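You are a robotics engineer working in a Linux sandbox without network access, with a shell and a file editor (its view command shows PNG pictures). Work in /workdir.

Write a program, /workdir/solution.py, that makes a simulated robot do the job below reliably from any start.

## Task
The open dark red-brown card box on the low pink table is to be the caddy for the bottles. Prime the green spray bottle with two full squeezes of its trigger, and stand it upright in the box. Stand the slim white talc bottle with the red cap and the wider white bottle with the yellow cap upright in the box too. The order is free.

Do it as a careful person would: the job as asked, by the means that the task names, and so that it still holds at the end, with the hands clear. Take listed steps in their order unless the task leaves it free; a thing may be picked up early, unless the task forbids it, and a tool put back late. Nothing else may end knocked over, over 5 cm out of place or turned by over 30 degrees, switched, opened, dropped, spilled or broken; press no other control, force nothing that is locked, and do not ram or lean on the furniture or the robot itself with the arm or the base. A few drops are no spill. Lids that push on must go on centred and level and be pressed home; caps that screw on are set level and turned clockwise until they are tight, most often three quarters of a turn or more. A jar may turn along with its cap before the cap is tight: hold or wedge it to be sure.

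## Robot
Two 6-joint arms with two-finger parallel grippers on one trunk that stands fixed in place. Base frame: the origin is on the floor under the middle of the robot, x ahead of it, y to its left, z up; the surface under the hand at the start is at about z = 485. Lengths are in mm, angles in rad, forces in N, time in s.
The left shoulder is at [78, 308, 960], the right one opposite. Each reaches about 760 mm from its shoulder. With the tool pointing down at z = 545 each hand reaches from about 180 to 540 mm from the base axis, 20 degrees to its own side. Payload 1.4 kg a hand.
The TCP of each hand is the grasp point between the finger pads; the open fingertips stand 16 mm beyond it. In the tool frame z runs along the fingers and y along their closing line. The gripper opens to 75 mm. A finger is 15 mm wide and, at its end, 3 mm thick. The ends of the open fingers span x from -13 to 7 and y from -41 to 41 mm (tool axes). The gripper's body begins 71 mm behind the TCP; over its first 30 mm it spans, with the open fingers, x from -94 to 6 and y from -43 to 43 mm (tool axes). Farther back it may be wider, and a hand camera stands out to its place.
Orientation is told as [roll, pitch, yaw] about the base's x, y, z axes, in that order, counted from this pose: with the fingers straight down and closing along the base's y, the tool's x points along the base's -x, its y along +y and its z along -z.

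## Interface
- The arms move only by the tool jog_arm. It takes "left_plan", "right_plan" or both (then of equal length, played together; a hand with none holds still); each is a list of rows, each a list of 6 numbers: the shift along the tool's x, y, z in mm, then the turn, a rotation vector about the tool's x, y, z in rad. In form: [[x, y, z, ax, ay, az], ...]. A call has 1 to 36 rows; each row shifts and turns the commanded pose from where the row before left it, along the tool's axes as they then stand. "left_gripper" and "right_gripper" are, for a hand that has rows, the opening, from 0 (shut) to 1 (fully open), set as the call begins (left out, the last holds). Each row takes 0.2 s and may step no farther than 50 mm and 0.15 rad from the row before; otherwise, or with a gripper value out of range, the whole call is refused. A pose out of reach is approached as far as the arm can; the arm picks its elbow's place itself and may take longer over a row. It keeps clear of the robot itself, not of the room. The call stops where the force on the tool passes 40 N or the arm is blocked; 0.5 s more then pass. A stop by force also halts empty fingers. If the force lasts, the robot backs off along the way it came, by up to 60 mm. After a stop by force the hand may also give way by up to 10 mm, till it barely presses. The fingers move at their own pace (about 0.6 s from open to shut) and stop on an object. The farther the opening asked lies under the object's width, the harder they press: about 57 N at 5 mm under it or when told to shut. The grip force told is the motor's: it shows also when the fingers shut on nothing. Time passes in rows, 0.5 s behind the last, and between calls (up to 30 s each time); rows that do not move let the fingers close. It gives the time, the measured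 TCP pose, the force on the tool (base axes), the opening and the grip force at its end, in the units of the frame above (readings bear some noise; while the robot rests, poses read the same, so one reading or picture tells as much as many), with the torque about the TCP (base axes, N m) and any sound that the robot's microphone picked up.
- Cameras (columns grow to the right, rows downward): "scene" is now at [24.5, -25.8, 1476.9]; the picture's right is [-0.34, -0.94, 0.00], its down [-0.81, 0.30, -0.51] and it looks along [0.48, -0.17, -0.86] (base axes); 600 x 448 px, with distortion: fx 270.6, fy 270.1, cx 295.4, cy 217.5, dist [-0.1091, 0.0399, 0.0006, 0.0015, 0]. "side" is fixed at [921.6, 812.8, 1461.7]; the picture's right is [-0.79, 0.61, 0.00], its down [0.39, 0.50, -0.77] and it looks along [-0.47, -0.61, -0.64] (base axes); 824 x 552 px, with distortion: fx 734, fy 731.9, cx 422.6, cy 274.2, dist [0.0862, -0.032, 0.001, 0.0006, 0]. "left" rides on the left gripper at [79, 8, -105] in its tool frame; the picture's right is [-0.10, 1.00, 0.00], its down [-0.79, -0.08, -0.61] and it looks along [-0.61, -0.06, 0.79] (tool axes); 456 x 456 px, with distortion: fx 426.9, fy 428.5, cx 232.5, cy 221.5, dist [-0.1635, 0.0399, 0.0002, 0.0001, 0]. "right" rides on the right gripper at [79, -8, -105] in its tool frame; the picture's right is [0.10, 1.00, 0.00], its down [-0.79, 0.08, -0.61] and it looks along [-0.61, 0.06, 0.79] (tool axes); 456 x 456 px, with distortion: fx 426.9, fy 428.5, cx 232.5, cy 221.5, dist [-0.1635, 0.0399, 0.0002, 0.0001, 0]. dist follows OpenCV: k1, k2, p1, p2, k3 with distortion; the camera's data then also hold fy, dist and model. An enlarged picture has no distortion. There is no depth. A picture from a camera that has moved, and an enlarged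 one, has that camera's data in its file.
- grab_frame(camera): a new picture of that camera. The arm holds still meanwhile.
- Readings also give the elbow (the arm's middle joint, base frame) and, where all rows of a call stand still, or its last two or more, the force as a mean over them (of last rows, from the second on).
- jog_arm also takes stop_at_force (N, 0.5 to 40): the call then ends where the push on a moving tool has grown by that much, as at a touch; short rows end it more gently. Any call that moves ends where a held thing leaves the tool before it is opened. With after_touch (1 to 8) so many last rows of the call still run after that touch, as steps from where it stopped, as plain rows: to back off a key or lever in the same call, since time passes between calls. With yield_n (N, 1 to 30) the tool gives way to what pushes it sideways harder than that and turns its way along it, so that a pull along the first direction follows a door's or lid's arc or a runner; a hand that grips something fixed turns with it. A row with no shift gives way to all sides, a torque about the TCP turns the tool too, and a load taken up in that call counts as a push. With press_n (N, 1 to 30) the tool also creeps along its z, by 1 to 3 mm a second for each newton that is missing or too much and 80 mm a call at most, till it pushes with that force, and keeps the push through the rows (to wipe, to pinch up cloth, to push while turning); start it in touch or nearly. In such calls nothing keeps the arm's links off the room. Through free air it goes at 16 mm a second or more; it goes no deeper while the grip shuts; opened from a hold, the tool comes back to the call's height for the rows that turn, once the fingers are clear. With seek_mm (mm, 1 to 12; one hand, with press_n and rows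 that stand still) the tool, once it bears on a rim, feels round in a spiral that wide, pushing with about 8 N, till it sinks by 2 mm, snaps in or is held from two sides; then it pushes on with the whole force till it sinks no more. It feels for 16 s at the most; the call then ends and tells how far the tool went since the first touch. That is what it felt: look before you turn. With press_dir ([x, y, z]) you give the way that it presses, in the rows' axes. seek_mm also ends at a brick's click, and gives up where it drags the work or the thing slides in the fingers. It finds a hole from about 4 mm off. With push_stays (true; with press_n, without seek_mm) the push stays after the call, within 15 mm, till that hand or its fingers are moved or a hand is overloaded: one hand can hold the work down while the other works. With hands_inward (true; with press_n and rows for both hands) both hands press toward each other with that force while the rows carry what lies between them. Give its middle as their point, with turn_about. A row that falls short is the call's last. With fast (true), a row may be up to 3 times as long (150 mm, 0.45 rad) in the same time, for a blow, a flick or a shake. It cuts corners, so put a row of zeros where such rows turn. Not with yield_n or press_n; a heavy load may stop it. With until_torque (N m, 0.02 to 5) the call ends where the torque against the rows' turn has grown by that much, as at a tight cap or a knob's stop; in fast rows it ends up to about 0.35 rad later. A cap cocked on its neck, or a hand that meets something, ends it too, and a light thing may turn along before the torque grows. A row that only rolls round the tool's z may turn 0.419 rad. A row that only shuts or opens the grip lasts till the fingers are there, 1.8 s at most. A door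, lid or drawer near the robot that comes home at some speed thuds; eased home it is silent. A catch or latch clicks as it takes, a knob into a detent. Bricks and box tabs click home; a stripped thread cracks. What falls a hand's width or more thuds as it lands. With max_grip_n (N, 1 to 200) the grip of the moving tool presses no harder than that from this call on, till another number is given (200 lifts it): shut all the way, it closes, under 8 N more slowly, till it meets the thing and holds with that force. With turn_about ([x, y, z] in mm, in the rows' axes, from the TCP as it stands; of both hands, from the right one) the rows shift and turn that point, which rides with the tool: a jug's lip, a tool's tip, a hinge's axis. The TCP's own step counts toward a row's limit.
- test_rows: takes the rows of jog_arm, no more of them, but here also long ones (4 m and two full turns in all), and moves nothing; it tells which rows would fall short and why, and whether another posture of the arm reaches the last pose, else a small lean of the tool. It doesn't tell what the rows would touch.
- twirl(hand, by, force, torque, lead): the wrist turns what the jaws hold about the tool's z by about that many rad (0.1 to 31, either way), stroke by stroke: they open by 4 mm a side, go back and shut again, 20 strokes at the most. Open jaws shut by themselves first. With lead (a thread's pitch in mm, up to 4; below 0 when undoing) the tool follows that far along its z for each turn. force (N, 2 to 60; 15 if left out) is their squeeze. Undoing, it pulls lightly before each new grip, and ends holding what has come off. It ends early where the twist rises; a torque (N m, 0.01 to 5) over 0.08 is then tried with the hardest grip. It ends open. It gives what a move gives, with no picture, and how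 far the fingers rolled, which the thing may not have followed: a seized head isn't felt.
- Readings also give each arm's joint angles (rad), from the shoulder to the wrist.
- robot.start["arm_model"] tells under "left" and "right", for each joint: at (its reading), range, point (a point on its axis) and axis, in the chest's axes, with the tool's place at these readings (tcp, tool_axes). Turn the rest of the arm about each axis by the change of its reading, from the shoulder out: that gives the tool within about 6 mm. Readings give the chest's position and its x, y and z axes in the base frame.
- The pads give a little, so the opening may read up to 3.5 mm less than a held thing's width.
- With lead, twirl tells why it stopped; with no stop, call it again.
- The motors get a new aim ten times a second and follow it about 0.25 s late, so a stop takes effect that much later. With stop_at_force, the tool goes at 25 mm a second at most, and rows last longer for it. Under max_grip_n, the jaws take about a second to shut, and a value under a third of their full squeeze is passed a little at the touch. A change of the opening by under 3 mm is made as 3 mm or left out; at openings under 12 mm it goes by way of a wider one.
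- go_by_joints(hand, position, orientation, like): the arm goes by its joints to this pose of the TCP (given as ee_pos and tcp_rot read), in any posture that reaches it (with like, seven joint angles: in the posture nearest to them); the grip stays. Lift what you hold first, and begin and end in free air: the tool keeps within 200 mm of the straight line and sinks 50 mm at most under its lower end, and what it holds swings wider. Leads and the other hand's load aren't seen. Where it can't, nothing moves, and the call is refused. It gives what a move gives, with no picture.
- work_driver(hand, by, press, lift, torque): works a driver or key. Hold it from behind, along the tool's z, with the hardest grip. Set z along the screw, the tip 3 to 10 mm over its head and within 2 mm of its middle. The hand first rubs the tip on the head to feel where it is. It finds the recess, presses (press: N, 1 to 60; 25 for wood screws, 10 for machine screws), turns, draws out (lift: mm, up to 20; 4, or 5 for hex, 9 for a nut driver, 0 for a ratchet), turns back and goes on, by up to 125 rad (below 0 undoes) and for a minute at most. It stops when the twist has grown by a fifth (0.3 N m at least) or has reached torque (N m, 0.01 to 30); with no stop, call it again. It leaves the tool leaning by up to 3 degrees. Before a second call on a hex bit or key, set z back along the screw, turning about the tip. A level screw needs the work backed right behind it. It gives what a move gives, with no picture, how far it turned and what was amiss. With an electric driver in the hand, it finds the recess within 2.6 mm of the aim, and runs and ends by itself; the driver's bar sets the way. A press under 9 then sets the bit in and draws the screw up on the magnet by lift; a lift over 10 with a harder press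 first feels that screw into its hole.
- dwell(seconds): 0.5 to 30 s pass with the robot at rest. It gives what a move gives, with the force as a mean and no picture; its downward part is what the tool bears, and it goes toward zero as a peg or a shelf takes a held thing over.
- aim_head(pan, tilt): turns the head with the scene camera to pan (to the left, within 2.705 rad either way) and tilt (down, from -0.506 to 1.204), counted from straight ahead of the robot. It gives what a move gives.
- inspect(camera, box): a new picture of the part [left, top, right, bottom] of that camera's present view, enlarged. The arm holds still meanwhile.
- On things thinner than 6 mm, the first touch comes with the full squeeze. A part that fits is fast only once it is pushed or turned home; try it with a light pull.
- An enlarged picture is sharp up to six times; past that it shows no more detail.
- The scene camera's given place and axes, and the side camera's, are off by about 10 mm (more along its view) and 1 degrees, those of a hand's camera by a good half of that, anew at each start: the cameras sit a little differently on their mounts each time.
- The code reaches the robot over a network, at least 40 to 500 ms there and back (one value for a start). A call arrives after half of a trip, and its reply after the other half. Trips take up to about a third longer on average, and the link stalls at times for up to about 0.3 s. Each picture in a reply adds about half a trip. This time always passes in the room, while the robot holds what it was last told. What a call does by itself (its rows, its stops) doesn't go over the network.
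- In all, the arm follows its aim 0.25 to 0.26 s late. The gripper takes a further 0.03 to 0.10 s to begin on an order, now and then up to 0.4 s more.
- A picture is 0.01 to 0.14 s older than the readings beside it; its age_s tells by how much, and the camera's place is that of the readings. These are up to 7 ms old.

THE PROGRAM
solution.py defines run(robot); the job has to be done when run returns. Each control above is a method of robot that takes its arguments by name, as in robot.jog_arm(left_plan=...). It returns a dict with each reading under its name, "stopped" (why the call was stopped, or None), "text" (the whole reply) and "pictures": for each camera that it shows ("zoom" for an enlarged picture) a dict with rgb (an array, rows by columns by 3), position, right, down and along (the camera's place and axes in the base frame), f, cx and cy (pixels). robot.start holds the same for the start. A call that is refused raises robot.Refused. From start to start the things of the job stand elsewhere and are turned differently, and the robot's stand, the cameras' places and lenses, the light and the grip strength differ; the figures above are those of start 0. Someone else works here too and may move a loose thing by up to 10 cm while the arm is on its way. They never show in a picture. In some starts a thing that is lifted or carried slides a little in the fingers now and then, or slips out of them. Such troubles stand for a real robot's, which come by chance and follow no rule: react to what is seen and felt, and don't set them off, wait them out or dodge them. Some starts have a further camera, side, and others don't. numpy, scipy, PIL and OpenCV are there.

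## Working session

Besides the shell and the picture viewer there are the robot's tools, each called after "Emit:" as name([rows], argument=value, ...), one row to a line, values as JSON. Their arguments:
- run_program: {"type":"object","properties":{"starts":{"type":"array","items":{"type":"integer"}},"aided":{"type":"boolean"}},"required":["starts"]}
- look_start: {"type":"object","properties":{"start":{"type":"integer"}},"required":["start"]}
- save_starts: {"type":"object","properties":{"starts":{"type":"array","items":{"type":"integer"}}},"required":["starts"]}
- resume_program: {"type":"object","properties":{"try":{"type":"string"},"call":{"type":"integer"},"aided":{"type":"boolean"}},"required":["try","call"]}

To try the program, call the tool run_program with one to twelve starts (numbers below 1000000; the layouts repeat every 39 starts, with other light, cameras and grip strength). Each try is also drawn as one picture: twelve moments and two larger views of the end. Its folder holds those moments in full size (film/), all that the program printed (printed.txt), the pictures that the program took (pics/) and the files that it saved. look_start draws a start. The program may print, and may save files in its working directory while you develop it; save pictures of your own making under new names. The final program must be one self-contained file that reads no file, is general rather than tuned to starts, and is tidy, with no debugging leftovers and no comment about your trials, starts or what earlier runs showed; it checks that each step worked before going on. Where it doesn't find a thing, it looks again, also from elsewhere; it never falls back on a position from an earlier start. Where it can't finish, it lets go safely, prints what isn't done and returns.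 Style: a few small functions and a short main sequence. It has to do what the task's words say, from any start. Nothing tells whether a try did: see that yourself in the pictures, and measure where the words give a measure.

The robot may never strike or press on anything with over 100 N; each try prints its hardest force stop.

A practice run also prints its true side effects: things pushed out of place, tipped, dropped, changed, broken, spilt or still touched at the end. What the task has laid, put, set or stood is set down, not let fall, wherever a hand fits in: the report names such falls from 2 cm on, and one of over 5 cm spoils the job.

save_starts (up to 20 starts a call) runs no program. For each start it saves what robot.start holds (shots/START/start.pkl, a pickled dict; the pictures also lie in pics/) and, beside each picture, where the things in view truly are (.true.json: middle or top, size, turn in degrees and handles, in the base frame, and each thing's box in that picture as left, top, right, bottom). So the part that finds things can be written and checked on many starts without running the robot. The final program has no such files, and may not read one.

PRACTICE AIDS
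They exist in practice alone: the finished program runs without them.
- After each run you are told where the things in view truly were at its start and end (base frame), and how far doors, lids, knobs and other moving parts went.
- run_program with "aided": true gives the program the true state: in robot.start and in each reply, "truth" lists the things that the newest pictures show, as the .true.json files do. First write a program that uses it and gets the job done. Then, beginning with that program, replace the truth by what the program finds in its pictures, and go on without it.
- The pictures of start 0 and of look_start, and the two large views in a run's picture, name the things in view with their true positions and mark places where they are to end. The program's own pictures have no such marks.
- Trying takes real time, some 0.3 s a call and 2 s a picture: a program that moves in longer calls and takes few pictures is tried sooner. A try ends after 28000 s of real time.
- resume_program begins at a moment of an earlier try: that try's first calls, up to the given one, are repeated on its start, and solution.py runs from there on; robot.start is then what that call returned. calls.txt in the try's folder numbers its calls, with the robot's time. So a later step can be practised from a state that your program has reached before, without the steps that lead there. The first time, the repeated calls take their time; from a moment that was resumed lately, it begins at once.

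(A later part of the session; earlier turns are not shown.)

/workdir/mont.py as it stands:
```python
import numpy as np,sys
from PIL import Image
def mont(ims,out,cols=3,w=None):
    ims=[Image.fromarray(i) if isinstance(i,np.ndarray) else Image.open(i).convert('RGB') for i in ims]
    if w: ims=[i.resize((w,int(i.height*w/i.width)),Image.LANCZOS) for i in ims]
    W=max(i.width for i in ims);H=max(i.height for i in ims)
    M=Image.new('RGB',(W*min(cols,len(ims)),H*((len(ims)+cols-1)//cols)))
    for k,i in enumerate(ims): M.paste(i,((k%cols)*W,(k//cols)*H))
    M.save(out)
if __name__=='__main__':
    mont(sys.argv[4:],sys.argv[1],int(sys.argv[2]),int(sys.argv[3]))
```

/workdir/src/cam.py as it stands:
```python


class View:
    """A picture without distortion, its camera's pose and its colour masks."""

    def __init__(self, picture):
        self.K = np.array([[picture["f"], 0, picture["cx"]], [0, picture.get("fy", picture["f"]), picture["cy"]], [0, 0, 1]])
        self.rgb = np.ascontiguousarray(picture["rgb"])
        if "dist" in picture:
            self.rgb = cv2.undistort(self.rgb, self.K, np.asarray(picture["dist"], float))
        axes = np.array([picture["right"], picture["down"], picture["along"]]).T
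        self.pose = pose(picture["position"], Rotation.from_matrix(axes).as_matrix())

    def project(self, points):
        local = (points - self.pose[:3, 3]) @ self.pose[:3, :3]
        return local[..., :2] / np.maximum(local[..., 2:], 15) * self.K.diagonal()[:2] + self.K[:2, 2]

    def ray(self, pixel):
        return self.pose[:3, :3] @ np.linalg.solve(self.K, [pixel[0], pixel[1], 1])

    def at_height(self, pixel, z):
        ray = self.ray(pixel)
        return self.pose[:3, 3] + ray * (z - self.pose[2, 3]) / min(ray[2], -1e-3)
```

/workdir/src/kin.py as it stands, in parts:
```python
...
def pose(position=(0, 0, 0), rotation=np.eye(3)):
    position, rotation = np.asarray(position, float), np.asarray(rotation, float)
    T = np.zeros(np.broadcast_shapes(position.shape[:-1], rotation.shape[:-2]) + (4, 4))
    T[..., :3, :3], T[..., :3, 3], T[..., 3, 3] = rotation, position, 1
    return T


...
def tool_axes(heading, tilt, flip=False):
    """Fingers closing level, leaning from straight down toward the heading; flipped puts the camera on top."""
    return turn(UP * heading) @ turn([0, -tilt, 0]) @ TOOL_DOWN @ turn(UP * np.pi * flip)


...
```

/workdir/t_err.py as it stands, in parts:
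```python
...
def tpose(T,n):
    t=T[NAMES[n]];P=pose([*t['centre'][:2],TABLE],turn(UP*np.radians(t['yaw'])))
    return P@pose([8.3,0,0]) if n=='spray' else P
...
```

Emit:
run_program(starts=[0,4,5,7,8,17,20,25], aided=true)

```text
start 0: the program ran to its end; ended at 24 s after 14 calls; force stops 0; side effects: none; picture: runs/007_start0/film.png
truly, at the start (base frame, mm): water spray bottle trigger middle [376.0, 79.0, 665.0], turned to -0.0 degrees (shut 0.0, open 20.0); water spray bottle middle [407.0, 76.0, 597.0], turned -5.0 degrees; gift case top [483.0, -221.0, 489.0], turned -174.0 degrees; talc bottle middle [264.0, -60.0, 538.0], turned 51.0 degrees; micellar water bottle middle [339.0, -115.0, 551.0], turned 30.0 degrees; white silk posy middle [281.0, -320.0, 597.0], turned 45.0 degrees; lid middle [339.0, -115.0, 612.0], turned 30.0 degrees; flask cap middle [93.0, -272.0, 703.0], turned 45.0 degrees; small vase middle [285.0, -323.0, 533.0], turned 45.0 degrees; talc bottle cap middle [264.0, -60.0, 585.0], turned 51.0 degrees; vacuum flask middle [93.0, -272.0, 596.0], turned 45.0 degrees; keepsake box middle [483.0, -221.0, 510.0], turned -174.0 degrees; bubble tissue box middle [126.0, -493.0, 533.0], turned 42.0 degrees
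truly, at the end (base frame, mm): water spray bottle trigger middle [376.0, 79.0, 665.0], turned to -0.0 degrees (shut 0.0, open 20.0); water spray bottle middle [407.0, 76.0, 597.0], turned -5.0 degrees; gift case top [483.0, -221.0, 489.0], turned -174.0 degrees; talc bottle middle [264.0, -60.0, 538.0], turned 51.0 degrees; micellar water bottle middle [339.0, -115.0, 551.0], turned 30.0 degrees; white silk posy middle [281.0, -320.0, 597.0], turned 45.0 degrees; flask cap middle [93.0, -272.0, 703.0], turned 45.0 degrees; small vase middle [285.0, -323.0, 533.0], turned 45.0 degrees; lid middle [339.0, -115.0, 612.0], turned 30.0 degrees; vacuum flask middle [93.0, -272.0, 596.0], turned 45.0 degrees; bubble tissue box middle [126.0, -493.0, 533.0], turned 42.0 degrees
truly, parts that move: water spray bottle trigger turns from 0 (shut) to 20 (open) degrees: -0 at the start, -0 to -0 on the way, -0 at the end

start 4: the program ran to its end; ended at 27 s after 14 calls; force stops 0; side effects: none; picture: runs/007_start4/film.png
truly, at the start (base frame, mm): water spray bottle trigger middle [317.0, 413.0, 665.0], turned to -0.0 degrees (shut 0.0, open 20.0); water spray bottle middle [286.0, 418.0, 597.0], turned 172.0 degrees; gift case top [480.0, 334.0, 489.0], turned 71.0 degrees; talc bottle middle [225.0, -13.0, 538.0], turned -46.0 degrees; micellar water bottle middle [264.0, 189.0, 551.0], turned -144.0 degrees; flask cap middle [258.0, -86.0, 703.0], turned 90.0 degrees; talc bottle cap middle [225.0, -13.0, 585.0], turned -46.0 degrees; white silk posy middle [425.0, 13.0, 597.0], turned 90.0 degrees; vacuum flask middle [258.0, -86.0, 596.0], turned 90.0 degrees; lid middle [264.0, 189.0, 612.0], turned -144.0 degrees; small vase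 middle [430.0, 14.0, 533.0], turned 90.0 degrees; bubble tissue box middle [438.0, -218.0, 533.0], turned 87.0 degrees; keepsake box middle [480.0, 334.0, 510.0], turned 71.0 degrees
truly, at the end (base frame, mm): water spray bottle trigger middle [317.0, 413.0, 665.0], turned to -0.0 degrees (shut 0.0, open 20.0); water spray bottle middle [286.0, 418.0, 597.0], turned 172.0 degrees; gift case top [480.0, 334.0, 489.0], turned 71.0 degrees; talc bottle middle [225.0, -13.0, 538.0], turned -46.0 degrees; micellar water bottle middle [264.0, 189.0, 551.0], turned -144.0 degrees; keepsake box lid middle [418.0, -681.0, 814.0], turned 90.0 degrees; black compact lid middle [180.0, -660.0, 821.0], turned to -0.0 degrees (shut 0.0, open 120.0); powder compact middle [180.0, -660.0, 810.0], turned -170.0 degrees; lid middle [264.0, 189.0, 612.0], turned -144.0 degrees; glitter pot lid middle [391.0, -596.0, 575.0], turned 90.0 degrees; lip balm pot lid middle [268.0, -608.0, 579.0], turned 90.0 degrees; flask cap middle [258.0, -86.0, 703.0], turned 90.0 degrees; cotton pad packet middle [330.0, -616.0, 570.0], turned 104.0 degrees; face mask sachet middle [338.0, -617.0, 562.0], turned 90.0 degrees; beige compact lid middle [415.0, -639.0, 576.0], turned to -0.0 degrees (shut 0.0, open 120.0); loose powder jar lid middle [486.0, -630.0, 594.0], turned 90.0 degrees
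truly, parts that move: water spray bottle trigger turns from 0 (shut) to 20 (open) degrees: -0 at the start, -0 to -0 on the way, -0 at the end; beige compact lid turns from 0 (shut) to 120 (open) degrees: -0 at the start, -0 to -0 on the way, -0 at the end; black compact lid turns from 0 (shut) to 120 (open) degrees: -0 at the start, -0 to -0 on the way, -0 at the end

start 5: the program ran to its end; ended at 24 s after 14 calls; force stops 0; side effects: none; picture: runs/007_start5/film.png
truly, at the start (base frame, mm): water spray bottle trigger middle [491.0, 107.0, 665.0], turned to -0.0 degrees (shut 0.0, open 20.0); water spray bottle middle [517.0, 123.0, 597.0], turned 31.0 degrees; gift case top [581.0, -81.0, 489.0], turned -143.0 degrees; talc bottle middle [423.0, -24.0, 538.0], turned -64.0 degrees; micellar water bottle middle [363.0, 51.0, 551.0], turned -68.0 degrees; white silk posy middle [396.0, -255.0, 597.0], turned 45.0 degrees; flask cap middle [208.0, -208.0, 703.0], turned 45.0 degrees; lid middle [363.0, 51.0, 612.0], turned -68.0 degrees; talc bottle cap middle [423.0, -24.0, 585.0], turned -64.0 degrees; vacuum flask middle [208.0, -208.0, 596.0], turned 45.0 degrees; small vase middle [400.0, -259.0, 533.0], turned 45.0 degrees; keepsake box middle [581.0, -81.0, 510.0], turned -143.0 degrees; bubble tissue box middle [242.0, -429.0, 533.0], turned 42.0 degrees
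truly, at the end (base frame, mm): water spray bottle trigger middle [491.0, 107.0, 665.0], turned to -0.0 degrees (shut 0.0, open 20.0); water spray bottle middle [517.0, 123.0, 597.0], turned 31.0 degrees; gift case top [581.0, -81.0, 489.0], turned -143.0 degrees; talc bottle middle [423.0, -24.0, 538.0], turned -64.0 degrees; micellar water bottle middle [363.0, 51.0, 551.0], turned -68.0 degrees; flask cap middle [208.0, -208.0, 703.0], turned 45.0 degrees; white silk posy middle [396.0, -255.0, 597.0], turned 45.0 degrees; bubble tissue box middle [242.0, -429.0, 533.0], turned 42.0 degrees; vacuum flask middle [208.0, -208.0, 596.0], turned 45.0 degrees; small vase middle [400.0, -259.0, 533.0], turned 45.0 degrees
truly, parts that move: water spray bottle trigger turns from 0 (shut) to 20 (open) degrees: -0 at the start, -0 to -0 on the way, -0 at the end

start 7: the program ran to its end; ended at 22 s after 14 calls; force stops 0; side effects: none; picture: runs/007_start7/film.png
truly, at the start (base frame, mm): water spray bottle trigger middle [661.0, 111.0, 665.0], turned to -0.0 degrees (shut 0.0, open 20.0); water spray bottle middle [644.0, 137.0, 597.0], turned 123.0 degrees; gift case top [566.0, -157.0, 489.0], turned -151.0 degrees; talc bottle middle [467.0, -30.0, 538.0], turned 159.0 degrees; micellar water bottle middle [388.0, -49.0, 551.0], turned -42.0 degrees; flask cap middle [223.0, -223.0, 703.0], turned 45.0 degrees; white silk posy middle [411.0, -271.0, 597.0], turned 45.0 degrees; lid middle [388.0, -49.0, 612.0], turned -42.0 degrees; talc bottle cap middle [467.0, -30.0, 585.0], turned 159.0 degrees; vacuum flask middle [223.0, -223.0, 596.0], turned 45.0 degrees; small vase middle [416.0, -274.0, 533.0], turned 45.0 degrees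; keepsake box middle [566.0, -157.0, 510.0], turned -151.0 degrees; bubble tissue box middle [257.0, -444.0, 533.0], turned 42.0 degrees
truly, at the end (base frame, mm): water spray bottle trigger middle [661.0, 111.0, 665.0], turned to -0.0 degrees (shut 0.0, open 20.0); water spray bottle middle [644.0, 137.0, 597.0], turned 123.0 degrees; gift case top [566.0, -157.0, 489.0], turned -151.0 degrees; talc bottle middle [467.0, -30.0, 538.0], turned 159.0 degrees; micellar water bottle middle [388.0, -49.0, 551.0], turned -42.0 degrees; flask cap middle [223.0, -223.0, 703.0], turned 45.0 degrees; white silk posy middle [411.0, -271.0, 597.0], turned 45.0 degrees; bubble tissue box middle [257.0, -444.0, 533.0], turned 42.0 degrees; vacuum flask middle [223.0, -223.0, 596.0], turned 45.0 degrees; small vase middle [416.0, -274.0, 533.0], turned 45.0 degrees
truly, parts that move: water spray bottle trigger turns from 0 (shut) to 20 (open) degrees: -0 at the start, -0 to -0 on the way, -0 at the end

start 8: the program ran to its end; ended at 21 s after 12 calls; force stops 0; side effects: none; picture: runs/007_start8/film.png
truly, at the start (base frame, mm): water spray bottle trigger middle [581.0, 154.0, 665.0], turned to -0.0 degrees (shut 0.0, open 20.0); water spray bottle middle [600.0, 129.0, 597.0], turned -54.0 degrees; gift case top [678.0, -83.0, 489.0], turned -77.0 degrees; talc bottle middle [307.0, -122.0, 538.0], turned -21.0 degrees; micellar water bottle middle [535.0, 33.0, 551.0], turned 176.0 degrees; white silk posy middle [406.0, -195.0, 597.0], turned 45.0 degrees; flask cap middle [218.0, -147.0, 703.0], turned 45.0 degrees; talc bottle cap middle [307.0, -122.0, 585.0], turned -21.0 degrees; vacuum flask middle [218.0, -147.0, 596.0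], turned 45.0 degrees; small vase middle [410.0, -198.0, 533.0], turned 45.0 degrees; bubble tissue box middle [252.0, -368.0, 533.0], turned 42.0 degrees; lid middle [535.0, 33.0, 612.0], turned 176.0 degrees; keepsake box middle [678.0, -83.0, 510.0], turned -77.0 degrees
truly, at the end (base frame, mm): water spray bottle trigger middle [581.0, 154.0, 665.0], turned to -0.0 degrees (shut 0.0, open 20.0); water spray bottle middle [600.0, 129.0, 597.0], turned -54.0 degrees; gift case top [678.0, -83.0, 489.0], turned -77.0 degrees; talc bottle middle [307.0, -122.0, 538.0], turned -21.0 degrees; micellar water bottle middle [535.0, 33.0, 551.0], turned 176.0 degrees; flask cap middle [218.0, -147.0, 703.0], turned 45.0 degrees; white silk posy middle [406.0, -195.0, 597.0], turned 45.0 degrees; bubble tissue box middle [252.0, -368.0, 533.0], turned 42.0 degrees; talc bottle cap middle [307.0, -122.0, 585.0], turned -21.0 degrees; vacuum flask middle [218.0, -147.0, 596.0], turned 45.0 degrees
truly, parts that move: water spray bottle trigger turns from 0 (shut) to 20 (open) degrees: -0 at the start, -0 to -0 on the way, -0 at the end

start 17: the program ran to its end; ended at 21 s after 12 calls; force stops 0; side effects: none; picture: runs/007_start17/film.png
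truly, at the start (base frame, mm): water spray bottle trigger middle [624.0, 86.0, 665.0], turned to -0.0 degrees (shut 0.0, open 20.0); water spray bottle middle [634.0, 57.0, 597.0], turned -70.0 degrees; gift case top [680.0, -151.0, 489.0], turned -43.0 degrees; talc bottle middle [438.0, -49.0, 538.0], turned 55.0 degrees; micellar water bottle middle [400.0, 18.0, 551.0], turned -42.0 degrees; white silk posy middle [419.0, -279.0, 597.0], turned 45.0 degrees; lid middle [400.0, 18.0, 612.0], turned -42.0 degrees; flask cap middle [231.0, -231.0, 703.0], turned 45.0 degrees; talc bottle cap middle [438.0, -49.0, 585.0], turned 55.0 degrees; small vase middle [424.0, -282.0, 533.0], turned 45.0 degrees; vacuum flask middle [231.0, -231.0, 596.0], turned 45.0 degrees; bubble tissue box middle [265.0, -452.0, 533.0], turned 42.0 degrees; keepsake box middle [680.0, -151.0, 510.0], turned -43.0 degrees
truly, at the end (base frame, mm): water spray bottle trigger middle [624.0, 86.0, 665.0], turned to -0.0 degrees (shut 0.0, open 20.0); water spray bottle middle [634.0, 57.0, 597.0], turned -70.0 degrees; gift case top [680.0, -151.0, 489.0], turned -43.0 degrees; talc bottle middle [438.0, -49.0, 538.0], turned 55.0 degrees; micellar water bottle middle [400.0, 18.0, 551.0], turned -42.0 degrees; flask cap middle [231.0, -231.0, 703.0], turned 45.0 degrees; white silk posy middle [419.0, -279.0, 597.0], turned 45.0 degrees; bubble tissue box middle [265.0, -452.0, 533.0], turned 42.0 degrees; vacuum flask middle [231.0, -231.0, 596.0], turned 45.0 degrees; small vase middle [424.0, -282.0, 533.0], turned 45.0 degrees
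truly, parts that move: water spray bottle trigger turns from 0 (shut) to 20 (open) degrees: -0 at the start, -0 to -0 on the way, -0 at the end

start 20: the program ran to its end; ended at 24 s after 14 calls; force stops 0; side effects: none; picture: runs/007_start20/film.png
truly, at the start (base frame, mm): water spray bottle trigger middle [250.0, 353.0, 665.0], turned to -0.0 degrees (shut 0.0, open 20.0); water spray bottle middle [277.0, 369.0, 597.0], turned 31.0 degrees; gift case top [556.0, 96.0, 489.0], turned -123.0 degrees; talc bottle middle [294.0, -96.0, 538.0], turned -6.0 degrees; micellar water bottle middle [255.0, 72.0, 551.0], turned -9.0 degrees; white silk posy middle [425.0, -116.0, 597.0], turned 90.0 degrees; flask cap middle [258.0, -216.0, 703.0], turned 90.0 degrees; talc bottle cap middle [294.0, -96.0, 585.0], turned -6.0 degrees; lid middle [255.0, 72.0, 612.0], turned -9.0 degrees; vacuum flask middle [258.0, -216.0, 596.0], turned 90.0 degrees; small vase middle [430.0, -116.0, 533.0], turned 90.0 degrees; keepsake box middle [556.0, 96.0, 510.0], turned -123.0 degrees; bubble tissue box middle [438.0, -348.0, 533.0], turned 87.0 degrees
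truly, at the end (base frame, mm): water spray bottle trigger middle [250.0, 353.0, 665.0], turned to -0.0 degrees (shut 0.0, open 20.0); water spray bottle middle [277.0, 369.0, 597.0], turned 31.0 degrees; gift case top [556.0, 96.0, 489.0], turned -123.0 degrees; talc bottle middle [294.0, -96.0, 538.0], turned -6.0 degrees; micellar water bottle middle [255.0, 72.0, 551.0], turned -9.0 degrees; flask cap middle [258.0, -216.0, 703.0], turned 90.0 degrees; keepsake box lid middle [418.0, -731.0, 814.0], turned 90.0 degrees; black compact lid middle [180.0, -710.0, 821.0], turned to -0.0 degrees (shut 0.0, open 120.0); powder compact middle [180.0, -710.0, 810.0], turned -170.0 degrees; vacuum flask middle [258.0, -216.0, 596.0], turned 90.0 degrees; bubble tissue box middle [438.0, -348.0, 533.0], turned 87.0 degrees; glitter pot lid middle [392.0, -646.0, 575.0], turned 90.0 degrees; white silk posy middle [425.0, -116.0, 597.0], turned 90.0 degrees; lip balm pot lid middle [268.0, -658.0, 579.0], turned 90.0 degrees; cotton pad packet middle [330.0, -666.0, 570.0], turned 104.0 degrees; face mask sachet middle [338.0, -667.0, 562.0], turned 90.0 degrees
truly, parts that move: water spray bottle trigger turns from 0 (shut) to 20 (open) degrees: -0 at the start, -0 to -0 on the way, -0 at the end; beige compact lid turns from 0 (shut) to 120 (open) degrees: -0 at the start, -0 to -0 on the way, -0 at the end; black compact lid turns from 0 (shut) to 120 (open) degrees: -0 at the start, -0 to -0 on the way, -0 at the end

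start 25: the program ran to its end; ended at 21 s after 12 calls; force stops 0; side effects: none; picture: runs/007_start25/film.png
truly, at the start (base frame, mm): water spray bottle trigger middle [448.0, 186.0, 665.0], turned to -0.0 degrees (shut 0.0, open 20.0); water spray bottle middle [474.0, 203.0, 597.0], turned 32.0 degrees; gift case top [643.0, -23.0, 489.0], turned 86.0 degrees; talc bottle middle [231.0, -23.0, 538.0], turned 66.0 degrees; micellar water bottle middle [395.0, 49.0, 551.0], turned 16.0 degrees; white silk posy middle [417.0, -183.0, 597.0], turned 45.0 degrees; flask cap middle [229.0, -136.0, 703.0], turned 45.0 degrees; lid middle [395.0, 49.0, 612.0], turned 16.0 degrees; vacuum flask middle [229.0, -136.0, 596.0], turned 45.0 degrees; small vase middle [421.0, -187.0, 533.0], turned 45.0 degrees; talc bottle cap middle [231.0, -23.0, 585.0], turned 66.0 degrees; bubble tissue box middle [263.0, -356.0, 533.0], turned 42.0 degrees; keepsake box middle [643.0, -23.0, 510.0], turned 86.0 degrees
truly, at the end (base frame, mm): water spray bottle trigger middle [448.0, 186.0, 665.0], turned to -0.0 degrees (shut 0.0, open 20.0); water spray bottle middle [474.0, 203.0, 597.0], turned 32.0 degrees; gift case top [643.0, -23.0, 489.0], turned 86.0 degrees; talc bottle middle [231.0, -23.0, 538.0], turned 66.0 degrees; micellar water bottle middle [395.0, 49.0, 551.0], turned 16.0 degrees; flask cap middle [229.0, -136.0, 703.0], turned 45.0 degrees; white silk posy middle [417.0, -183.0, 597.0], turned 45.0 degrees; bubble tissue box middle [263.0, -356.0, 533.0], turned 42.0 degrees; vacuum flask middle [229.0, -136.0, 596.0], turned 45.0 degrees
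truly, parts that move: water spray bottle trigger turns from 0 (shut) to 20 (open) degrees: -0 at the start, -0 to -0 on the way, -0 at the end
```

```bash
cd /workdir; cat runs/007*/printed.txt; python3 - <<'E'
import pickle,glob
from mont import *
D=[pickle.load(open(f,'rb')) for f in sorted(glob.glob('runs/007*/d.pkl'))]
mont([d[4]['rgb'] for d in D],'pics/z.png',4,490)
mont([p[2]['rgb'] for d in D for p in d[3]],'pics/z2.png',8,240)
E
```

```text
(no output)
```

View /workdir/pics/z.png

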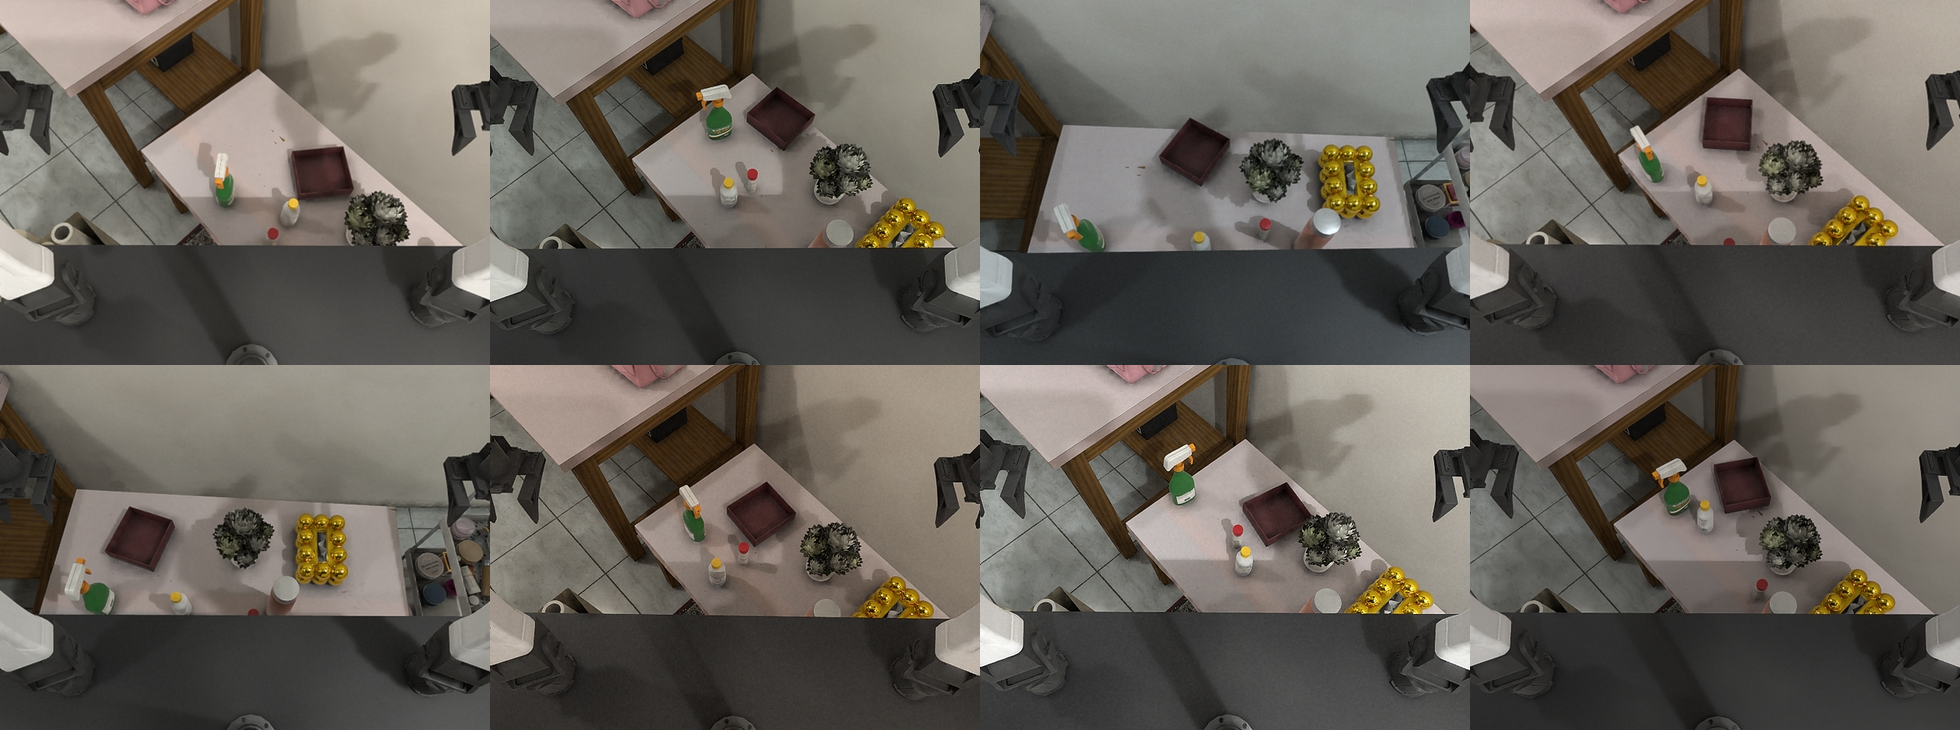

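View /workdir/pics/z2.png

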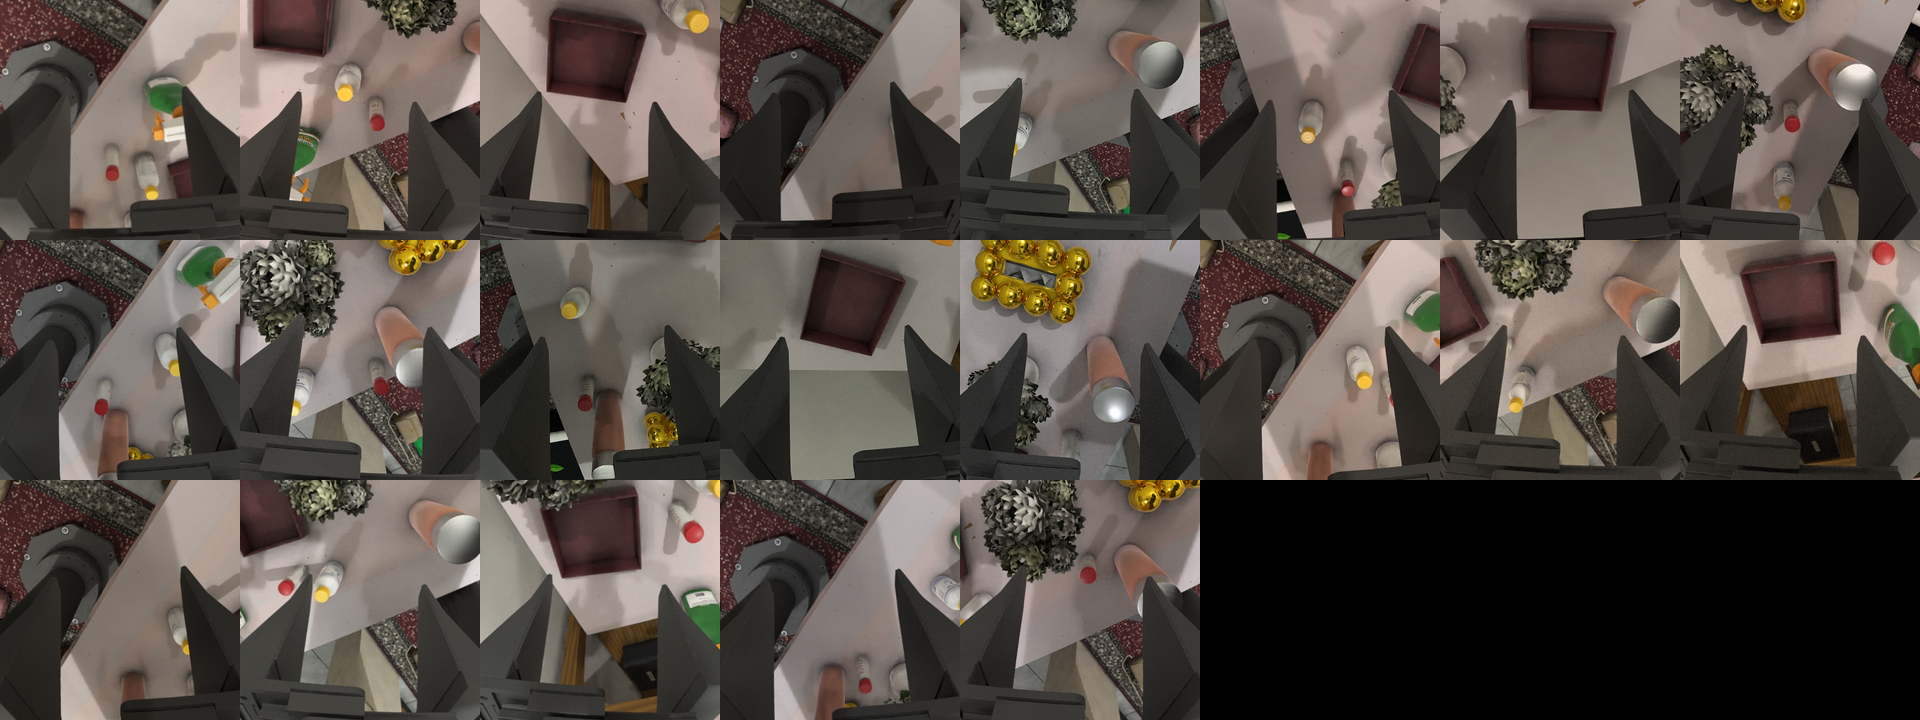

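```bash
cd /workdir
cat > t_col.py <<'E'
exec(open('t_err.py').read().split("if __name__")[0])
import glob
def data():
    for f in sorted(glob.glob('runs/00[67]*/d.pkl')):
        st,T,log,pics,sc=pickle.load(open(f,'rb'))
        for side,r,p in pics+[('scene',None,sc)]: yield f[5:-6],T,side,r,p
if __name__=='__main__':
  ims=[]
  for f,T,side,r,p in data():
    v=View(p);P=tpose(T,'box');c=v.project(P[:3,3]+[0,0,25])
    if min(c)<20 or max(c)>430: continue
    if f.startswith('006') and np.random.rand()<.6: continue
    im=cv2.GaussianBlur(v.rgb.astype('f4'),(0,0),1)+2
    px=im[::4,::4].reshape(-1,3);l=np.log(px);g=px[:,1]
    ok=(g>.6*np.percentile(g,90))&(np.abs(l[:,0]-l[:,1])<.3)&(np.abs(l[:,2]-l[:,1])<.25)
    pink=(l[:,0]+l[:,2]-2*l[:,1])[ok];ref=np.median(px[ok][pink>np.percentile(pink,60)],0)
    n=np.log(im/ref);a=n[...,0]-n[...,1];b=n[...,2]-n[...,1]
    R=int(130*v.K[0,0]/np.linalg.norm(P[:3,3]-v.pose[:3,3]));x,y=c.astype(int)
    crop=lambda z:cv2.resize(z[max(0,y-R):y+R,max(0,x-R):x+R],(150,150),interpolation=cv2.INTER_AREA)
    cm=lambda z,lo,hi:cv2.applyColorMap((255*((z-lo)/(hi-lo)).clip(0,1)).astype('u1'),cv2.COLORMAP_JET)[...,::-1]
    ims.append(np.vstack([crop(v.rgb),crop(cm(a+b,-.3,.7)),crop(cm(n[...,1],-2,0))]))
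  mont(ims,'pics/z.png',13)
E
python3 t_col.py
```

```text
(no output)
```

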